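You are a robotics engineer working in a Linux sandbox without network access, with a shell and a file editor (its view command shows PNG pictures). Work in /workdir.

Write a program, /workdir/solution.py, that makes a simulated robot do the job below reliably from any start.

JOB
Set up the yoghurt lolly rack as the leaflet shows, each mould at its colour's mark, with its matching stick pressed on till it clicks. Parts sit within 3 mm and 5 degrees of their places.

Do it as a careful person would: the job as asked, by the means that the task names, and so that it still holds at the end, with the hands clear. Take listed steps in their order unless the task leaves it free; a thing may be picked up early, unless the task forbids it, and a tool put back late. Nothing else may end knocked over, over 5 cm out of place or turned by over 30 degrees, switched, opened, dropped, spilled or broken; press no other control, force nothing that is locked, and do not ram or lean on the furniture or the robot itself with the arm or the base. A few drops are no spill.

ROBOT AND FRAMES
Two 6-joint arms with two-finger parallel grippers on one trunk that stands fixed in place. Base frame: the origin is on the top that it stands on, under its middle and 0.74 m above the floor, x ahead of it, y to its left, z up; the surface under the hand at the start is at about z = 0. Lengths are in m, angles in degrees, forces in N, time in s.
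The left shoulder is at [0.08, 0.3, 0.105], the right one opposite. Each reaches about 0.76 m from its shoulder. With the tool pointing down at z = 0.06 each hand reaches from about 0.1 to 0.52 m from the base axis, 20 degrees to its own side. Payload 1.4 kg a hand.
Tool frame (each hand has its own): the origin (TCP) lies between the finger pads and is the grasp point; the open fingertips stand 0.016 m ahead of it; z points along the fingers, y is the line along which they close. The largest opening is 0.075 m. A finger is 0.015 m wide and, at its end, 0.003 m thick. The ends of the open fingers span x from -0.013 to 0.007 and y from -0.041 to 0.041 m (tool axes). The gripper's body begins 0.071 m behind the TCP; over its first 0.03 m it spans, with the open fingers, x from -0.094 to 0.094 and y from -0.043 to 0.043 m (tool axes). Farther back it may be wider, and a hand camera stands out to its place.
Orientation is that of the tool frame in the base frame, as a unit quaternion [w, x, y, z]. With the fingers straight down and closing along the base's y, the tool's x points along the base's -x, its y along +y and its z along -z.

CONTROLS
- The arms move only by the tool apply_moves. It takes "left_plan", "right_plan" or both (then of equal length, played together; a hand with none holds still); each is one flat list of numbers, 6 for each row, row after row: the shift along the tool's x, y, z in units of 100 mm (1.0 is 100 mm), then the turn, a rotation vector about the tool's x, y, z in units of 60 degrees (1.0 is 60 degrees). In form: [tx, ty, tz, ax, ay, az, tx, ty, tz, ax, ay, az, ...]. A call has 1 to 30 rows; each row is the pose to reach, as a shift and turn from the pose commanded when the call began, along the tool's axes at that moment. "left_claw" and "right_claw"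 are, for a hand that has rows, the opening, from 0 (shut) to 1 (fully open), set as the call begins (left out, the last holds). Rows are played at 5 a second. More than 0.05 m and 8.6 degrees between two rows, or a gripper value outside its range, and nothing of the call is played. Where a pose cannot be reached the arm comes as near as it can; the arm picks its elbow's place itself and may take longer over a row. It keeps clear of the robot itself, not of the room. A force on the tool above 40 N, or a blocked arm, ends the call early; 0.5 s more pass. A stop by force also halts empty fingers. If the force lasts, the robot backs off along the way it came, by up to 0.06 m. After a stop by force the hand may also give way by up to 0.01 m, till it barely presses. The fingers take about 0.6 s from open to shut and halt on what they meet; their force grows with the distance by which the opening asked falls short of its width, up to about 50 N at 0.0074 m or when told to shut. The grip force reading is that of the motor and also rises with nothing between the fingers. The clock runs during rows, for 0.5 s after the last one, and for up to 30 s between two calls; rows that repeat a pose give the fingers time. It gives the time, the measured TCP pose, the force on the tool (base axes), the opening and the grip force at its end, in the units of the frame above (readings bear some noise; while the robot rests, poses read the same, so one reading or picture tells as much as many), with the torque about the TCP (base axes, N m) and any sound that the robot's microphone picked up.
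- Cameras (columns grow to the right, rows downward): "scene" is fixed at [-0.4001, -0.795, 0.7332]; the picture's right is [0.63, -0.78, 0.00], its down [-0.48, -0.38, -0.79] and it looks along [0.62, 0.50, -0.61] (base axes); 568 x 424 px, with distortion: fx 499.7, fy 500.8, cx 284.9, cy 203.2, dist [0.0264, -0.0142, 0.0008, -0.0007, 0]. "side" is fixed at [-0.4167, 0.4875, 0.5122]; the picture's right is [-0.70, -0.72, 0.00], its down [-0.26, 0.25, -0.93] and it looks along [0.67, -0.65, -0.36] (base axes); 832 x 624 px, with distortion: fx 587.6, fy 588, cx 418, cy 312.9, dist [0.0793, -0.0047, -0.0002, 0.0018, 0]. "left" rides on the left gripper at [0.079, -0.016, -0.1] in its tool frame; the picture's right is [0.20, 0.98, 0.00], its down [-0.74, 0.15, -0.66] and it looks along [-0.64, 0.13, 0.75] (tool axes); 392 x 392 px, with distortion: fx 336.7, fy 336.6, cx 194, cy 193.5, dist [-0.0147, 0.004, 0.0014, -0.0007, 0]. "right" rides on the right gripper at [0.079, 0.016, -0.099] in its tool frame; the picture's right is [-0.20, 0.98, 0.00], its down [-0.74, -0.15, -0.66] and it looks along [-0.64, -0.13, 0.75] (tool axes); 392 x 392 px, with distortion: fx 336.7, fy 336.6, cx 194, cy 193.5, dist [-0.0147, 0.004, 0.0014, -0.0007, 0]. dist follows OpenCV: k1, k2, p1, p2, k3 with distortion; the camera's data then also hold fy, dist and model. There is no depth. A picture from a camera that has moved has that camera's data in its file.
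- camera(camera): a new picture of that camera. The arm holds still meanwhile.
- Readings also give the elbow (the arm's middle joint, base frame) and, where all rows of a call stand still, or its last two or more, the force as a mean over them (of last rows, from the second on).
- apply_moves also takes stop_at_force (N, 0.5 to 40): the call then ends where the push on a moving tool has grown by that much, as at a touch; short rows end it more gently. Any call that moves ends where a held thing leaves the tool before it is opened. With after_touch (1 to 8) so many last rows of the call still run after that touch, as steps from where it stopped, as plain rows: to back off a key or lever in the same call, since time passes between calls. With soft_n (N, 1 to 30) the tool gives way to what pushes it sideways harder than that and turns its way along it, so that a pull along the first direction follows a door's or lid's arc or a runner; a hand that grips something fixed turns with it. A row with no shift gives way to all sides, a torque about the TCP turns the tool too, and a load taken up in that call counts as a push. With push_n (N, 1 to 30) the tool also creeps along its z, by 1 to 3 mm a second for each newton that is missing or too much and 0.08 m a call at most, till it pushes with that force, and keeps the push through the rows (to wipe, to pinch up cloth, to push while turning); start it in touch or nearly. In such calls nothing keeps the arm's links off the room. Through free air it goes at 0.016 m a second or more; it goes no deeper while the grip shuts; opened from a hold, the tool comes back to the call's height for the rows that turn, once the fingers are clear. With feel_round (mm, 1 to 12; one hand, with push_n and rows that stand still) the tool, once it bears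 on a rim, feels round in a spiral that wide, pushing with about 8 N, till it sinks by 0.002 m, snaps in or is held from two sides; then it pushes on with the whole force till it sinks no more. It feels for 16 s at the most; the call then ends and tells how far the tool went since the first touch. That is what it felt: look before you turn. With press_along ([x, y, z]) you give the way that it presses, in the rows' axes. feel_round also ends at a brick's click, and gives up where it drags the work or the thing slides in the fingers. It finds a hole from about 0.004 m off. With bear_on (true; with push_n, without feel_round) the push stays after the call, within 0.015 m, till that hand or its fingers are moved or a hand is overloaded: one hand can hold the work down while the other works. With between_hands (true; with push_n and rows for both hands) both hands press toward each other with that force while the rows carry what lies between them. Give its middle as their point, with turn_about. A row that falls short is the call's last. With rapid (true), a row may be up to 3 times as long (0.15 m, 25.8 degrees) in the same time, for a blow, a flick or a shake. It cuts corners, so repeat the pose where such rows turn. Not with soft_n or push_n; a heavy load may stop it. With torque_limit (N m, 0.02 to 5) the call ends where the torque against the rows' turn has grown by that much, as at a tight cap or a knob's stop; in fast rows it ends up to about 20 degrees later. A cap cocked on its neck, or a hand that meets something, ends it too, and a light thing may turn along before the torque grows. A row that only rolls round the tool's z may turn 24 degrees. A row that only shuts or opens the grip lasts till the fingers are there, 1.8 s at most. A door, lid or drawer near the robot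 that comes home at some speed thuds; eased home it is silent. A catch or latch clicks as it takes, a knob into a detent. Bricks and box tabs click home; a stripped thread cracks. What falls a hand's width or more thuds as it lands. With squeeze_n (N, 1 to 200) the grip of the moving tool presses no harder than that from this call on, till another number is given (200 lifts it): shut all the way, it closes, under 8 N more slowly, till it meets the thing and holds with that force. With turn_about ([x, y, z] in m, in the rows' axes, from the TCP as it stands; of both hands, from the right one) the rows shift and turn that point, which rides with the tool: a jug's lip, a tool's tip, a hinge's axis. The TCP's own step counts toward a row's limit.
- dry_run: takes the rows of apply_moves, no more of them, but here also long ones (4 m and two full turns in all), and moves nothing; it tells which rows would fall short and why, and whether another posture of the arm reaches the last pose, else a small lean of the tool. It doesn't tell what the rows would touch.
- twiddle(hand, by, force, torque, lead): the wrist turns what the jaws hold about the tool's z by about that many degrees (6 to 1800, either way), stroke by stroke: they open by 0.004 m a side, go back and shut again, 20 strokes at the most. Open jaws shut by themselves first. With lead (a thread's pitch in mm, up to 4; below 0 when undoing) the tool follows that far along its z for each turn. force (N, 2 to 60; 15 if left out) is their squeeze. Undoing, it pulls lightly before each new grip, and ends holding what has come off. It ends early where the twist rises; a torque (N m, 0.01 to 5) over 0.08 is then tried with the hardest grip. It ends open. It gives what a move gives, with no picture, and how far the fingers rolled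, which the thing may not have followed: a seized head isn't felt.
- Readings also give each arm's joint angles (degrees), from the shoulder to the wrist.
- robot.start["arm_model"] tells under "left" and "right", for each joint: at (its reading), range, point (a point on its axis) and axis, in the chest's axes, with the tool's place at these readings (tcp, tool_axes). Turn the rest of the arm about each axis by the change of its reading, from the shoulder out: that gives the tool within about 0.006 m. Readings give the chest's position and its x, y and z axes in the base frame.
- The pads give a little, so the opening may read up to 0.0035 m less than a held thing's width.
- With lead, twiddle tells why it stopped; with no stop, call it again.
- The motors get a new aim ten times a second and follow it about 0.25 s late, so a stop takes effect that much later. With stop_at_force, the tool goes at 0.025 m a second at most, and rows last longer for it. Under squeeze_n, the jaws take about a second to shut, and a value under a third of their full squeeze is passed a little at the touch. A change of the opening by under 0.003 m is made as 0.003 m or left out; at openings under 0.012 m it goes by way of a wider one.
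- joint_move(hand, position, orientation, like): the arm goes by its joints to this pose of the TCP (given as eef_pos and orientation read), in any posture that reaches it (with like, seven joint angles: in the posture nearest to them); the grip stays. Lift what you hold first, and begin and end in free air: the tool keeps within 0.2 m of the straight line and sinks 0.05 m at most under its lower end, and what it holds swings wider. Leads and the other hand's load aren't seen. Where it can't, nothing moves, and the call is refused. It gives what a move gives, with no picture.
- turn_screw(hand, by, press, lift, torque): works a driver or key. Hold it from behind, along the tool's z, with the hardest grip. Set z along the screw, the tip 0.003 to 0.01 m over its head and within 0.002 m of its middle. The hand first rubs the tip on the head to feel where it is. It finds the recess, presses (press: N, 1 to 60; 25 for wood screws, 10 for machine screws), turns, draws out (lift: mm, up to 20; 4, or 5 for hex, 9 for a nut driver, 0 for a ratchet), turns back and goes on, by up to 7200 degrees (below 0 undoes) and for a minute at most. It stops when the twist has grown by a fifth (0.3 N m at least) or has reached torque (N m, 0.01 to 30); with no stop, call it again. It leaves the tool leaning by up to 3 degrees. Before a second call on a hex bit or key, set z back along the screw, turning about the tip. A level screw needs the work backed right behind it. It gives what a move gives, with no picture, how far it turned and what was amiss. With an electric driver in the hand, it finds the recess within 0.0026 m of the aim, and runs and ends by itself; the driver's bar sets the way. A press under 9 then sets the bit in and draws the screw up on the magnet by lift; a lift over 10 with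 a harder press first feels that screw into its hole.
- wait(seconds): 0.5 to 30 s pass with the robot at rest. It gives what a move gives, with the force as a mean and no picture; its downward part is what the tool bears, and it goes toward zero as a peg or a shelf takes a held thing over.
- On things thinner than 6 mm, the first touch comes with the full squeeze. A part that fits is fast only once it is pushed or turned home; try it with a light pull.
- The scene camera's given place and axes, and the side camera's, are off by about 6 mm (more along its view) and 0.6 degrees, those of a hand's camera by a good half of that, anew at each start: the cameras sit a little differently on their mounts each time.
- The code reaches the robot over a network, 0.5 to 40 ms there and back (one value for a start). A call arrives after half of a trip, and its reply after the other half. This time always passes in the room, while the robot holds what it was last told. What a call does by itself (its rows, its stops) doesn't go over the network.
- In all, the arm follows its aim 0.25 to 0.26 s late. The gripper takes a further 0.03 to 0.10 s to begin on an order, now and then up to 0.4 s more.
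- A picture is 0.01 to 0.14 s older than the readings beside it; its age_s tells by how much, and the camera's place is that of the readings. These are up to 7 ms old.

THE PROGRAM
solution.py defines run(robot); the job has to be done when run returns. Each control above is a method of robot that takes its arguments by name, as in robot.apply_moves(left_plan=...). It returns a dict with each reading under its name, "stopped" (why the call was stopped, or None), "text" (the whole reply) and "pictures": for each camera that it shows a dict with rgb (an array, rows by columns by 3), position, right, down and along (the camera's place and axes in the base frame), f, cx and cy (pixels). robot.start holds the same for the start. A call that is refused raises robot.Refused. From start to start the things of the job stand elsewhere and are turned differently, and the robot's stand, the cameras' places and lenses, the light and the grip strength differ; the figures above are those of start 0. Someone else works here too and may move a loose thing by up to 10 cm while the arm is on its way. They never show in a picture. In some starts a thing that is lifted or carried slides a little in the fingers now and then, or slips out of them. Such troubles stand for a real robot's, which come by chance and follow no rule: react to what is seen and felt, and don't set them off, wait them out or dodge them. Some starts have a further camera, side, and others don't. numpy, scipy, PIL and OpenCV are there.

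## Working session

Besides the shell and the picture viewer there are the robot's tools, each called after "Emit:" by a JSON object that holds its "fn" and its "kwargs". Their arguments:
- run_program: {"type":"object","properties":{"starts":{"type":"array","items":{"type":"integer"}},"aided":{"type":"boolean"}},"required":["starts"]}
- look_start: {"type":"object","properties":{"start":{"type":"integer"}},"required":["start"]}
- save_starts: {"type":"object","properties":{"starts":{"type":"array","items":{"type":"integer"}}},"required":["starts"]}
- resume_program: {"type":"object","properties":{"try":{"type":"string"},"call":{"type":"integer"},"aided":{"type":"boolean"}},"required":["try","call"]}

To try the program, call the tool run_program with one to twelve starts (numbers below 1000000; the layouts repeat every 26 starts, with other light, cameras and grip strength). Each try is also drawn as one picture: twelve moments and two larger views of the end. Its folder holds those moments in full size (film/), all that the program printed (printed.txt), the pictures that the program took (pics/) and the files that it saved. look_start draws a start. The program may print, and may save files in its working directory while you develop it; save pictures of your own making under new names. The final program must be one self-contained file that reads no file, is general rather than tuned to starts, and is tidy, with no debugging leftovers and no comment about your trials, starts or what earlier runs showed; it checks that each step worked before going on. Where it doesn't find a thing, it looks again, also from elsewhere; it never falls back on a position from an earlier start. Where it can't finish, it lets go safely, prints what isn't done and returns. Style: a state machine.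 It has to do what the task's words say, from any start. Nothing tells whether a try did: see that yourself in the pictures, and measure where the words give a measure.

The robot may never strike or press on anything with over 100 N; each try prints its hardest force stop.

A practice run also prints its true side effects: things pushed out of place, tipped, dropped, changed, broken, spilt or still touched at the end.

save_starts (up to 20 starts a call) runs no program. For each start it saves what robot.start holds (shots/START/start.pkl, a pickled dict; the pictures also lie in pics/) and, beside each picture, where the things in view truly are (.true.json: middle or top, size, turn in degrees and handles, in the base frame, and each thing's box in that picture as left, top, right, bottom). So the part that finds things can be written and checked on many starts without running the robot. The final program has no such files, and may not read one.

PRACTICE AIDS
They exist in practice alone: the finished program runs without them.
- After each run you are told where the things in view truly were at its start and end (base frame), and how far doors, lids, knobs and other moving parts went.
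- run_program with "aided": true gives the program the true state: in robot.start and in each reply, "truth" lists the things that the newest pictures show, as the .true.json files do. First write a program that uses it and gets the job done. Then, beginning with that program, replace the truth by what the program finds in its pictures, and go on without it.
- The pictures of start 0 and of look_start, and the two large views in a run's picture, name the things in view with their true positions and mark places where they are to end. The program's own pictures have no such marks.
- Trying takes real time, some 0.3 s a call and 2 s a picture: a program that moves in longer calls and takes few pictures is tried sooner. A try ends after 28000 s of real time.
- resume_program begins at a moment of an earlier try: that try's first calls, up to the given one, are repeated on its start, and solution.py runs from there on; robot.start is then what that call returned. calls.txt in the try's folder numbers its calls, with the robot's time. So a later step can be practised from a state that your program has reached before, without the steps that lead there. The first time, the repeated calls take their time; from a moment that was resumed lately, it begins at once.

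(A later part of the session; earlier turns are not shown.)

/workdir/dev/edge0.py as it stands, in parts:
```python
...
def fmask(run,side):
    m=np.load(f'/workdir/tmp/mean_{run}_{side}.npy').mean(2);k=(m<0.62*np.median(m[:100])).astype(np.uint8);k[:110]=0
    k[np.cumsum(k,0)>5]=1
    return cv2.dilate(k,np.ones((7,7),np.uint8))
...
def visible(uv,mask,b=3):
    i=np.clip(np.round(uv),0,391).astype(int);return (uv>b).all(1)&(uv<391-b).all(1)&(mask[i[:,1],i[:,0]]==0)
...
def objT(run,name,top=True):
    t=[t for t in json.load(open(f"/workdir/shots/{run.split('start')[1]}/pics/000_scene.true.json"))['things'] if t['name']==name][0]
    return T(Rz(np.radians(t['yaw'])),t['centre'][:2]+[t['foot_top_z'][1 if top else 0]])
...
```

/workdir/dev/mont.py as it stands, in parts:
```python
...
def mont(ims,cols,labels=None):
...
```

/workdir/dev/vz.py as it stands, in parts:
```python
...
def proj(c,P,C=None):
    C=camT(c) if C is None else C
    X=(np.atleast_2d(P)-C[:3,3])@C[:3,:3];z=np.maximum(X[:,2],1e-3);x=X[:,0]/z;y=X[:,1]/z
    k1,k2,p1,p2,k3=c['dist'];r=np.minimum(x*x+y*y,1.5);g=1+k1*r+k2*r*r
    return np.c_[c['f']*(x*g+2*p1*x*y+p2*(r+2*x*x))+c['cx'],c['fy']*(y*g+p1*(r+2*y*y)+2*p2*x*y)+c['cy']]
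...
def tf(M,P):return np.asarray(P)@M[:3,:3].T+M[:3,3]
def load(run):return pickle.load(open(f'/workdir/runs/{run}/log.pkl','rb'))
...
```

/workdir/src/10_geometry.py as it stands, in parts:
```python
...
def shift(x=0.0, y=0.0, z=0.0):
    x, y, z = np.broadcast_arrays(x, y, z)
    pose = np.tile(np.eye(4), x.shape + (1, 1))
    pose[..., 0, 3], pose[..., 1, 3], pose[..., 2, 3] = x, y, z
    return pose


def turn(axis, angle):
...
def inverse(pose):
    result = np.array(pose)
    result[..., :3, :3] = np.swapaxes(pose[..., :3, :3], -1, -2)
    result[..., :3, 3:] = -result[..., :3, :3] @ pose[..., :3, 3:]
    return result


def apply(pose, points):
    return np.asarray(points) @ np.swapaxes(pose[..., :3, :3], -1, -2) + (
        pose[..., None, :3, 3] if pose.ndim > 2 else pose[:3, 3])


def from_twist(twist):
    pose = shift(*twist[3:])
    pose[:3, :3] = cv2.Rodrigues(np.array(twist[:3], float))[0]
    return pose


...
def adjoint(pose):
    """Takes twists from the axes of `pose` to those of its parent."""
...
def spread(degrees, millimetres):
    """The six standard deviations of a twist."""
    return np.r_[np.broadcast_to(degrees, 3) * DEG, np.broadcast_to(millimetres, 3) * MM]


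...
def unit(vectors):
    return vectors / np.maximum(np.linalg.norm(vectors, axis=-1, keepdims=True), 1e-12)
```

View /workdir/tmp/a.png

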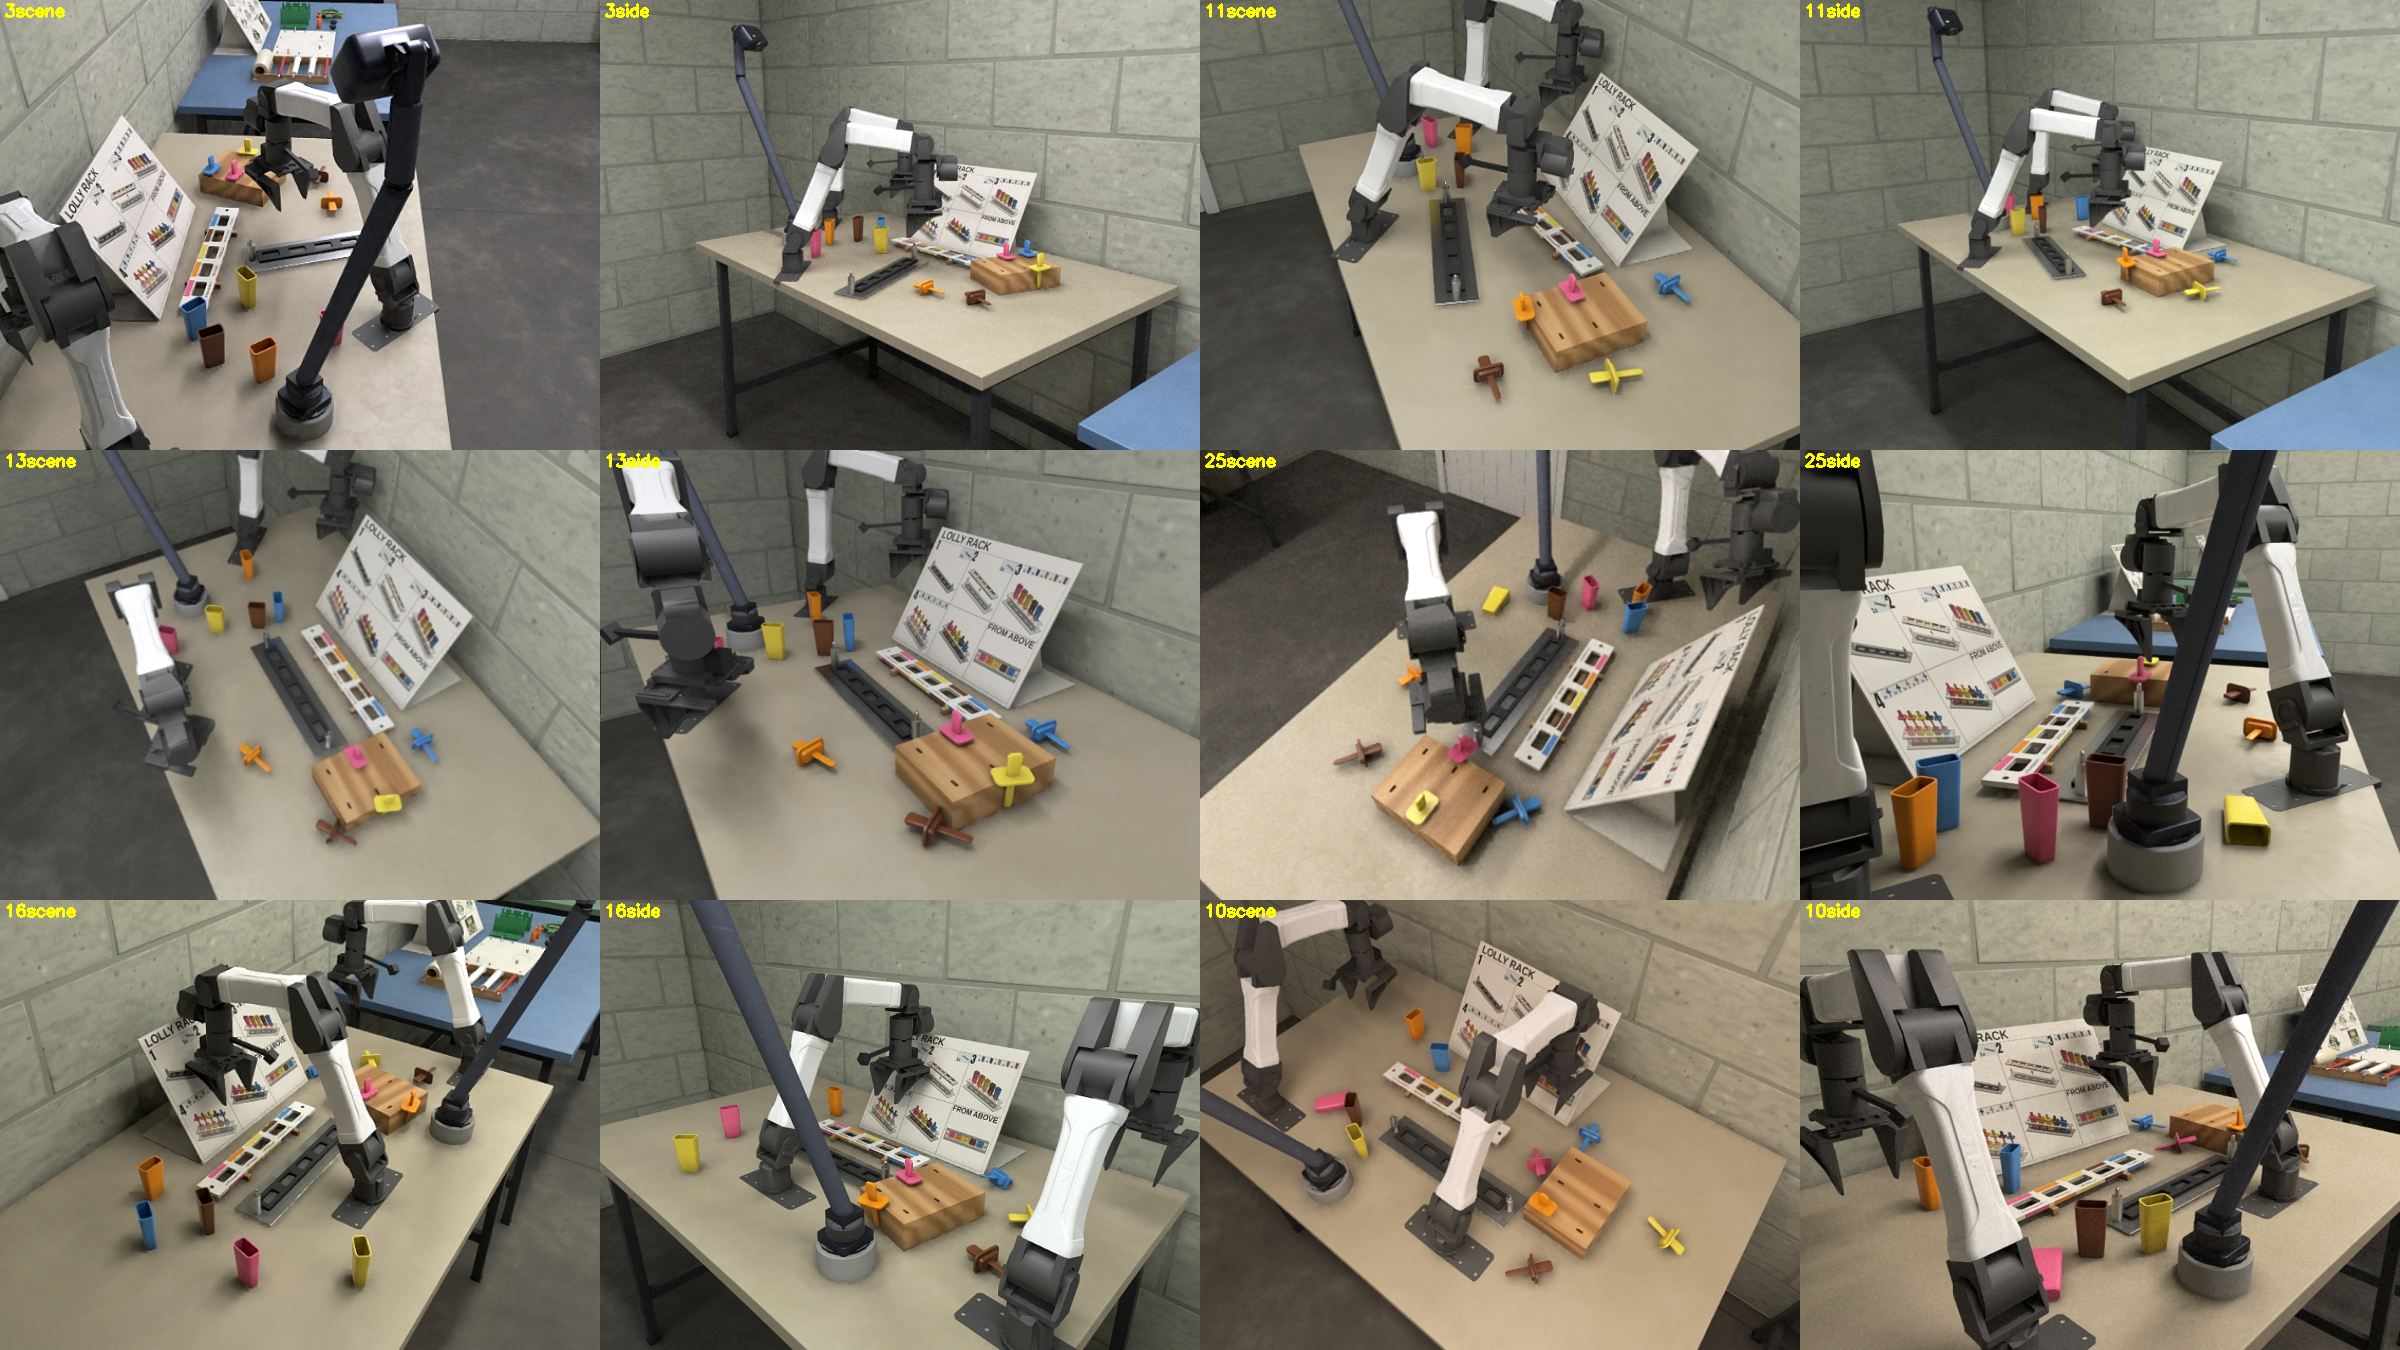

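```bash
cd /workdir && rm -f tmp/*.png && cat > src/20_parts.py <<'E'


# --------------------------------------------------------------------------
# The parts, drawn in millimetres. x is a part's long side and z points up.
# --------------------------------------------------------------------------

COLOURS = ("pink", "orange", "yellow", "brown", "blue")  # along the plate's x
PITCH = 64 * MM
PLATE_ON_REST, PLATE_ON_POSTS, PLATE_THICKNESS = 14 * MM, 50 * MM, 8 * MM
POCKET_FLOOR = 6 * MM
MOULD_HEIGHT = 85 * MM
BLOCK_HEIGHT = 56 * MM
PLUG_DEPTH, STEM_LENGTH, HANDLE_HEIGHT = 6.5 * MM, 55.6 * MM, 39.5 * MM
LEAFLET_LEAN = 25 * DEG
HALF_TURN = turn(Z, np.pi)


def box(size, centre, lean=0.0, radius=0.0):
    """A box with rounded corners: its pose, its half sizes and its radius."""
    return turn(X, lean) @ shift(*np.multiply(centre, MM)), np.multiply(size, MM / 2), radius * MM


def ring(length, width, radius, z, steps=4):
    angles = (np.arange(4)[:, None] + np.linspace(0, 1, steps)) * np.pi / 2
    corners = np.array([(1, 1), (-1, 1), (-1, -1), (1, -1)])[:, None] * [
        length / 2 - radius, width / 2 - radius]
    points = (corners + radius * np.stack([np.cos(angles), np.sin(angles)], -1)).reshape(-1, 2)
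    return np.c_[points, np.full(len(points), z)] * MM


def beads(start, end, count):
    """A row of balls (x, y, z, radius)."""
    return np.linspace(start, end, count) * MM


def mirrored(balls, *axes):
    for axis in axes:
        balls = np.vstack([balls, balls * np.where(np.arange(4) == axis, -1, 1)])
    return np.unique(balls, axis=0)


BOXES = {
    "mould": [box((43, 23, 42), (0, 0, 21)), box((48.5, 27.2, 43), (0, 0, 63.5))],
    "stick": [box((55.6, 34.3, 3.6), (0, 0, 1.8)), box((44, 21, 6.5), (0, 0, -3.25)),
              box((12, 3.4, 50), (0, 0, -30.6)), box((21, 7.7, 36), (0, 0, 21.5))],
    "plate": [box((374, 58, 8), (0, 0, 4))],
    "base": [box((380, 90, 6), (0, 0, 3)), box((320, 40, 14), (0, 0, 7))]
            + [box(size, (x, 0, size[2] / 2)) for x in (-174, 174)
               for size in ((18, 18, 50), (8, 8, 66))],
    "rest": [box((10, 80, 14), (x, 0, 7)) for x in (-97, 97)],
    "block": [box((150, 190, 56), (0, 0, 28))],
    "leaflet": [box((420, 40, 292), (0, 20, 146), lean=-LEAFLET_LEAN),
                box((420, 150, 60), (0, 118, 30)), box((4000, 400, 4000), (0, 400, 0))],
}

BALLS = {
    "mould": mirrored(np.vstack([beads((9, 0, 10, 10), (11, 0, 72, 13.5), 6),
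                                 beads((21, 10, 82, 3), (15.5, 6.5, 3, 3), 2)]), X, Y),
    "stick": mirrored(np.vstack([beads((24, 13, 1.8, 3), (0, 14, 1.8, 3), 3),
                                 beads((25, 0, 1.8, 3), (14, 0, -1, 6), 2),
                                 beads((3, 0, -12, 3), (2, 0, -53, 3), 5),
                                 beads((6, 0, 12, 4), (6, 0, 35.5, 4), 3)]), X, Y),
    "plate": mirrored(np.vstack([beads((0, y, 4, 4), (183, y, 4, 4), 14)
                                 for y in (0, 12, 25)]), X, Y),
}

# Convex pieces, whose joint outline is what a camera sees of a part.
PIECES = {
    "mould": [np.vstack([ring(37.4, 19.4, 5, 0), ring(48.5, 27.2, 6.9, 84.6)])],
    "stick": [np.vstack([ring(55.6, 34.3, 8.2, 0), ring(55.6, 34.3, 8.2, 3.6)]),
              np.vstack([ring(44.9, 21.9, 4, 0), ring(39.3, 18.5, 4, -6.5)]),
              np.vstack([ring(12.1, 3.4, 1.5, 0, 2), ring(12.1, 3.4, 1.5, -51.6, 2),
                         ring(8, 2.4, 1, -55.6, 2)]),
              np.vstack([ring(18.1, 7.9, 2.5, 3.6, 3), ring(21.9, 7.7, 2.5, 35.4, 3),
                         ring(15.6, 6.3, 2, 39.5, 3)])],
}

FINGER = np.array([(4.8, 0.3, 16.3), (5.9, 2.6, 15.8), (-6.5, -0.2, 14.9), (8.9, -0.1, 8.3),
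                   (6.1, 7.3, -11.2), (-25.9, 0.7, -7.3), (10.2, 4.3, -68), (5.3, 25.3, -54.5),
                   (-67.1, 2.7, -54.4), (4.4, 25.5, -68)]) * MM


def finger_pieces(gap):
    fingers = [(FINGER + [0, gap / 2, 0]) * [1, side, 1] for side in (1, -1)]
    return [piece for finger in fingers for piece in (finger[:6], finger[3:])]
E
cat > src/25_arm.py <<'E'


# --------------------------------------------------------------------------
# An arm: its ideal kinematics, its errors, and the room that it takes up.
# --------------------------------------------------------------------------

UPPER_ARM, FOREARM, WRIST = 0.264, (-0.06, 0.245), 0.074
SHOULDER = (0.02, 0.105)
AXES = (Z, Y, Y, Y, X, Z)
LINKS = (shift(), shift(SHOULDER[0], 0, SHOULDER[1]), shift(z=UPPER_ARM),
         shift(FOREARM[0], 0, FOREARM[1]), shift(z=WRIST), shift(), shift(0.044, 0, 0.1663))
LOWER_LIMITS = np.array([-145, -86, 5, -86, -86, -116]) * DEG
UPPER_LIMITS = np.array([145, 116, 172, 86, 86, 116]) * DEG
MASSES = ((1, 1.47, (0, 0, 0.132)), (2, 0.98, (-0.03, 0, 0.122)), (3, 0.47, (0, 0, 0.059)),
          (5, 1.05, (0.002, 0, 0.045)))  # link, kg, centre
OPEN = 0.075

# An arm's errors: a twist before each joint and before the tool, the camera's
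# place on its mount, each joint's give under load, and the first joint's play.
TWISTS, MOUNT, GIVE, PLAY, ERROR_COUNT = slice(0, 42), slice(42, 48), slice(48, 54), 54, 55
USUAL_ERRORS = np.r_[np.zeros(48), np.array([0, 0.02, 0.2, 0.2, 0.8, 0, -0.08]) * DEG]
ERROR_SPREAD = np.r_[
    spread((0.7, 0.7, 2.2), (2, 2, 2)), np.tile(spread((0.4, 2.2, 0.4), 1.5), 3),
    spread((2.2, 0.4, 0.4), 1.5), spread((0.4, 0.4, 2.2), 1.5), spread(0.2, 1),
    spread(0.5, (3, 3, 5)), np.array([0.001, 0.08, 0.2, 0.3, 0.5, 0.3, 0.06]) * DEG]

LINK_BALLS = (
    (1, beads((0, 0, 0, 48), (0, 0, 264, 46), 6)),
    (2, np.vstack([beads((-45, 0, 30, 42), (-60, 0, 200, 34), 5), beads((-60, 0, 245, 42), 0, 1)])),
    (3, np.vstack([beads((0, 0, 74, 36), (-60, 0, 74, 36), 3), beads((-45, 0, 30, 30), 0, 1)])),
    (6, np.vstack([beads((-44, 0, -135, 32), (-44, 0, -105, 32), 2),
                   beads((79, 0, -99, 27), 0, 1), beads((0, 0, -125, 9), (50, 0, -112, 9), 3)]
        + [beads((x, -41, -78, 10), (x, 41, -78, 10), 5) for x in (-85, -57, -30, -5)])),
)
FINGER_BALLS = np.vstack([
    beads((3.5, 1.6, 14.5, 1.7), (-6, 1.6, 14.5, 1.7), 3), beads((6, 2.3, 7, 2.5), (5, 3.6, -10, 3.8), 4),
    beads((-12, 2, 7, 2.2), (-25, 2.5, -8, 2.7), 3), beads((-34, 3.5, -19, 4), (-63, 5, -54, 5), 5),
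    beads((3, 6, -20, 6), (0, 13, -56, 13), 4), beads((-15, 5, -22, 5), (-30, 9, -54, 9), 3)])


def finger_balls(gap):
    return mirrored(FINGER_BALLS + [0, gap / 2, 0, 0], Y)


class Arm:
    """Joint angles are those that the motors read; poses are true ones."""

    def __init__(self, side, start):
        self.side = side
        self.sign = 1 if side == "left" else -1
        shoulder = np.array(start["chest position"]) + start["arm_model"][side][1]["point"]
        self.foot = shift(0.06, 0.3 * self.sign, 0)
        self.given_mount = inverse(self.read_pose(start)) @ Camera(start["pictures"][side]).pose
        self.q, self.sweep = np.zeros(6), 0.0
        self.held = None
        self.set_errors(USUAL_ERRORS)
        self.read(start)

    def set_errors(self, errors):
        self.errors = errors
        twists = errors[TWISTS].reshape(-1, 6)
        self.links = [link @ from_twist(twist) for link, twist in zip(LINKS, twists)]
        self.offsets = twists[np.arange(6), AXES]
        self.mount = self.given_mount @ from_twist(errors[MOUNT])

    def read_pose(self, reply):
        w, *vector = reply[self.side + "_orientation"]
        rotation = unit(np.array(vector)) * 2 * np.arctan2(np.linalg.norm(vector), w)
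        return from_twist(np.r_[rotation, reply[self.side + "_eef_pos"]])

    def read(self, reply):
        self.reading = self.read_pose(reply)
        q = self.ideal_angles(self.reading)
        if abs(q[0] - self.q[0]) > 0.3 * DEG:
            self.sweep = np.sign(q[0] - self.q[0])
        self.q = q
        self.gap = reply[self.side + "_finger_gap"]
        self.force = np.array(reply[self.side + "_contact_force"])

    def chain(self, q, links):
        frames, frame = [], self.foot
        for index, axis in enumerate(AXES):
            frame = frame @ links[index] @ turn(axis, q[..., index])
            frames.append(frame)
        return frames + [frame @ links[-1]]

    def ideal_pose(self, q):
        return self.chain(q, LINKS)[-1]

    def ideal_angles(self, pose):
        """Closed-form inverse kinematics; an arm that falls short has a straight elbow."""
        wrist = inverse(self.foot) @ pose @ inverse(LINKS[-1])
        x, y, z = np.moveaxis(wrist[..., :3, 3], -1, 0)
        swing = np.arctan2(y, x)
        local = turn(Z, -swing) @ wrist
        lean = -np.arcsin(np.clip(local[..., 1, 2], -1, 1))
        pitch = np.arctan2(local[..., 0, 2], local[..., 2, 2]) % (2 * np.pi)
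        rest = turn(X, -lean) @ turn(Y, -pitch) @ local
        out = np.hypot(x, y) - SHOULDER[0] - WRIST * np.sin(pitch)
        up = z - SHOULDER[1] - WRIST * np.cos(pitch)
        forearm = np.hypot(*FOREARM)
        bend = np.arccos(np.clip((out ** 2 + up ** 2 - UPPER_ARM ** 2 - forearm ** 2)
                                 / (2 * UPPER_ARM * forearm), -1, 1))
        shoulder = np.arctan2(out, up) - np.arctan2(forearm * np.sin(bend),
                                                    UPPER_ARM + forearm * np.cos(bend))
        elbow = bend - np.arctan2(*FOREARM)
        return np.stack([swing, shoulder, elbow, pitch - shoulder - elbow, lean,
                         np.arctan2(rest[..., 1, 0], rest[..., 0, 0])], -1)

    def loads(self, q):
        """The torque of gravity about each joint."""
        frames = self.chain(q, LINKS)
        torques = np.zeros(np.shape(q))
        for link, mass, centre in MASSES:
            point = frames[link] @ np.r_[centre, 1]
            for joint in range(1, link + 1):
                lever, axis = point - frames[joint][..., 3], frames[joint][..., AXES[joint]]
                torques[..., joint] += 9.81 * mass * (lever[..., 0] * axis[..., 1]
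                                                      - lever[..., 1] * axis[..., 0])
        return torques

    def frames(self, q, sweep=0.0, loads=None):
        bent = q + self.errors[GIVE] * (self.loads(q) if loads is None else loads)
        bent[..., 0] += self.errors[PLAY] * sweep
        return self.chain(bent, self.links)

    def pose(self, q=None):
        return (self.frames(self.q, self.sweep) if q is None else self.frames(q))[-1]

    def angles(self, pose, rounds=2):
        """The readings at which the tool truly has this pose, and whether it can."""
        aim = self.ideal_angles(pose)
        q = aim - self.offsets
        for _ in range(rounds):
            q = q + np.clip(aim - self.ideal_angles(self.pose(q)), -0.1, 0.1)
        straight = -np.arctan2(*FOREARM) + 8 * DEG
        possible = ((q > LOWER_LIMITS) & (q < UPPER_LIMITS)).all(-1)
        return q, possible & (np.minimum(q[..., 2], aim[..., 2]) > straight)

    def camera_jacobian(self, q, sweep, loads):
        """The camera's true pose, and how it moves in its own axes with each error."""
        frames = self.frames(q, sweep, loads)
        camera = frames[-1] @ self.mount
        back = inverse(camera)
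        blocks = [adjoint(back @ frame @ link) for frame, link in zip([self.foot] + frames, self.links)]
        joints = np.stack([block[:, axis] for block, axis in zip(blocks, AXES)], 1)
        return camera, np.hstack(blocks + [np.eye(6), joints * loads, joints[:, :1] * sweep])

    def balls(self, q, gap):
        """Centres and radii of balls that cover the arm, from the shoulder to the fingers."""
        frames = self.frames(q, loads=0.0)
        parts = LINK_BALLS + ((6, finger_balls(gap)),)
        return (np.concatenate([apply(frames[link], balls[:, :3]) for link, balls in parts], -2),
                np.concatenate([balls[:, 3] for _, balls in parts]))
E
python - <<'E'
import pickle,numpy as np
d=pickle.load(open('/workdir/shots/3/start.pkl','rb'))
print([k for k in d]);print(d['arm_model']['left']); print({k:v for k,v in d['pictures']['left'].items() if k!='rgb'})
for s in range(32):
    d=pickle.load(open(f'/workdir/shots/{s}/start.pkl','rb'));print(d['chest position'],end=' ')
E
```

```text
['stopped', 'text', 'time_s', 'left_eef_pos', 'left_orientation', 'left_contact_force', 'left_ft_torque', 'left_finger_gap', 'left_grasp_force', 'left_joint angles', 'left_elbow', 'right_eef_pos', 'right_orientation', 'right_contact_force', 'right_ft_torque', 'right_finger_gap', 'right_grasp_force', 'right_joint angles', 'right_elbow', 'chest position', 'chest axes', 'pictures', 'arm_model']
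{'at': [0.36, 4.03, 0.0, 99.04, 76.85, 89.79, 0.46], 'range': [[-148.0, 173.0], [-88.0, 118.0], [0.0, 0.0], [2.0, 175.0], [-88.0, 88.0], [2.0, 178.0], [-118.0, 118.0]], 'point': [[0.06, 0.3, -0.0409], [0.08, 0.2999, 0.0], [0.08, 0.2999, 0.0], [0.0985, 0.2997, 0.2634], [0.3508, 0.2982, 0.2664], [0.3904, 0.2979, 0.1925], [0.3509, 0.2981, 0.1571]], 'axis': [[0.0, 0.0, -1.0], [0.0062, 1.0, 0.0], [0.0, 0.0, 0.0], [0.0062, 1.0, 0.0], [0.0062, 1.0, 0.0], [1.0, -0.0062, 0.0013], [-0.0013, 0.0036, 1.0]], 'slides': [False, False, False, False, False, False, False], 'tcp': [0.3071, 0.2975, 0.0261], 'tool_axes': [[-1.0, -0.0017, -0.0013], [-0.0017, 1.0, -0.0036], [0.0013, -0.0036, -1.0]]}
{'position': array([0.2281, 0.2811, 0.2294]), 'right': array([-0.2055,  0.9786, -0.0047]), 'down': array([0.7379, 0.1582, 0.6561]), 'along': array([ 0.6429,  0.1314, -0.7547]), 'f': 336.7, 'cx': 194.0, 'cy': 193.5, 'fy': 336.6, 'dist': array([-0.0147,  0.004 ,  0.0014, -0.0007,  0.    ]), 'model': 'radial', 'age_s': 0.119}
[-0.0001, 0.0, 0.105] [0.0001, -0.0002, 0.105] [-0.0002, 0.0, 0.1051] [-0.0001, 0.0, 0.1051] [0.0001, 0.0001, 0.1052] [-0.0, 0.0001, 0.105] [0.0002, 0.0, 0.1049] [-0.0001, -0.0001, 0.1049] [0.0001, 0.0, 0.1051] [0.0001, 0.0001, 0.1049] [-0.0, 0.0002, 0.105] [0.0001, 0.0, 0.105] [-0.0001, -0.0001, 0.1051] [0.0, 0.0001, 0.105] [0.0001, 0.0002, 0.1049] [0.0, 0.0, 0.105] [0.0, 0.0, 0.1051] [-0.0, -0.0001, 0.105] [0.0001, -0.0, 0.1048] [-0.0002, 0.0, 0.1049] [-0.0, -0.0, 0.1051] [0.0, 0.0, 0.1051] [0.0001, 0.0002, 0.1051] [-0.0, 0.0001, 0.1051] [-0.0002, -0.0002, 0.105] [0.0002, 0.0001, 0.1049] [0.0, 0.0, 0.105] [0.0, 0.0, 0.105] [-0.0001, 0.0, 0.1051] [-0.0003, -0.0001, 0.105] [0.0, -0.0001, 0.1051] [-0.0, 0.0001, 0.1051] 
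```

```bash
cd /workdir && rm -f tmp/*.png && python - <<'E'
exec(open('/workdir/dev/edge0.py').read())
CAL=pickle.load(open('/workdir/tmp/cal.pkl','rb'))
ims=[]
for run in ['006_start21','006_start15','006_start4']:
    B=objT(run,'rack base',False);L=[]
    for r,side,c,C,_ in CAL:
        if r!=run:continue
        uv=proj(c,tf(B,np.c_[np.linspace(-.19,.19,20),np.zeros(20),np.zeros(20)]),C);L.append((visible(uv,fmask(run,side)).sum(),c))
    L.sort(key=lambda x:-x[0])
    for n,c in L[:12:4]:ims.append(np.clip(up(c['rgb'],1.5)*1.5,0,255).astype(np.uint8))
cv2.imwrite('tmp/a.png',mont(ims,3))
E
```

```text
(no output)
```

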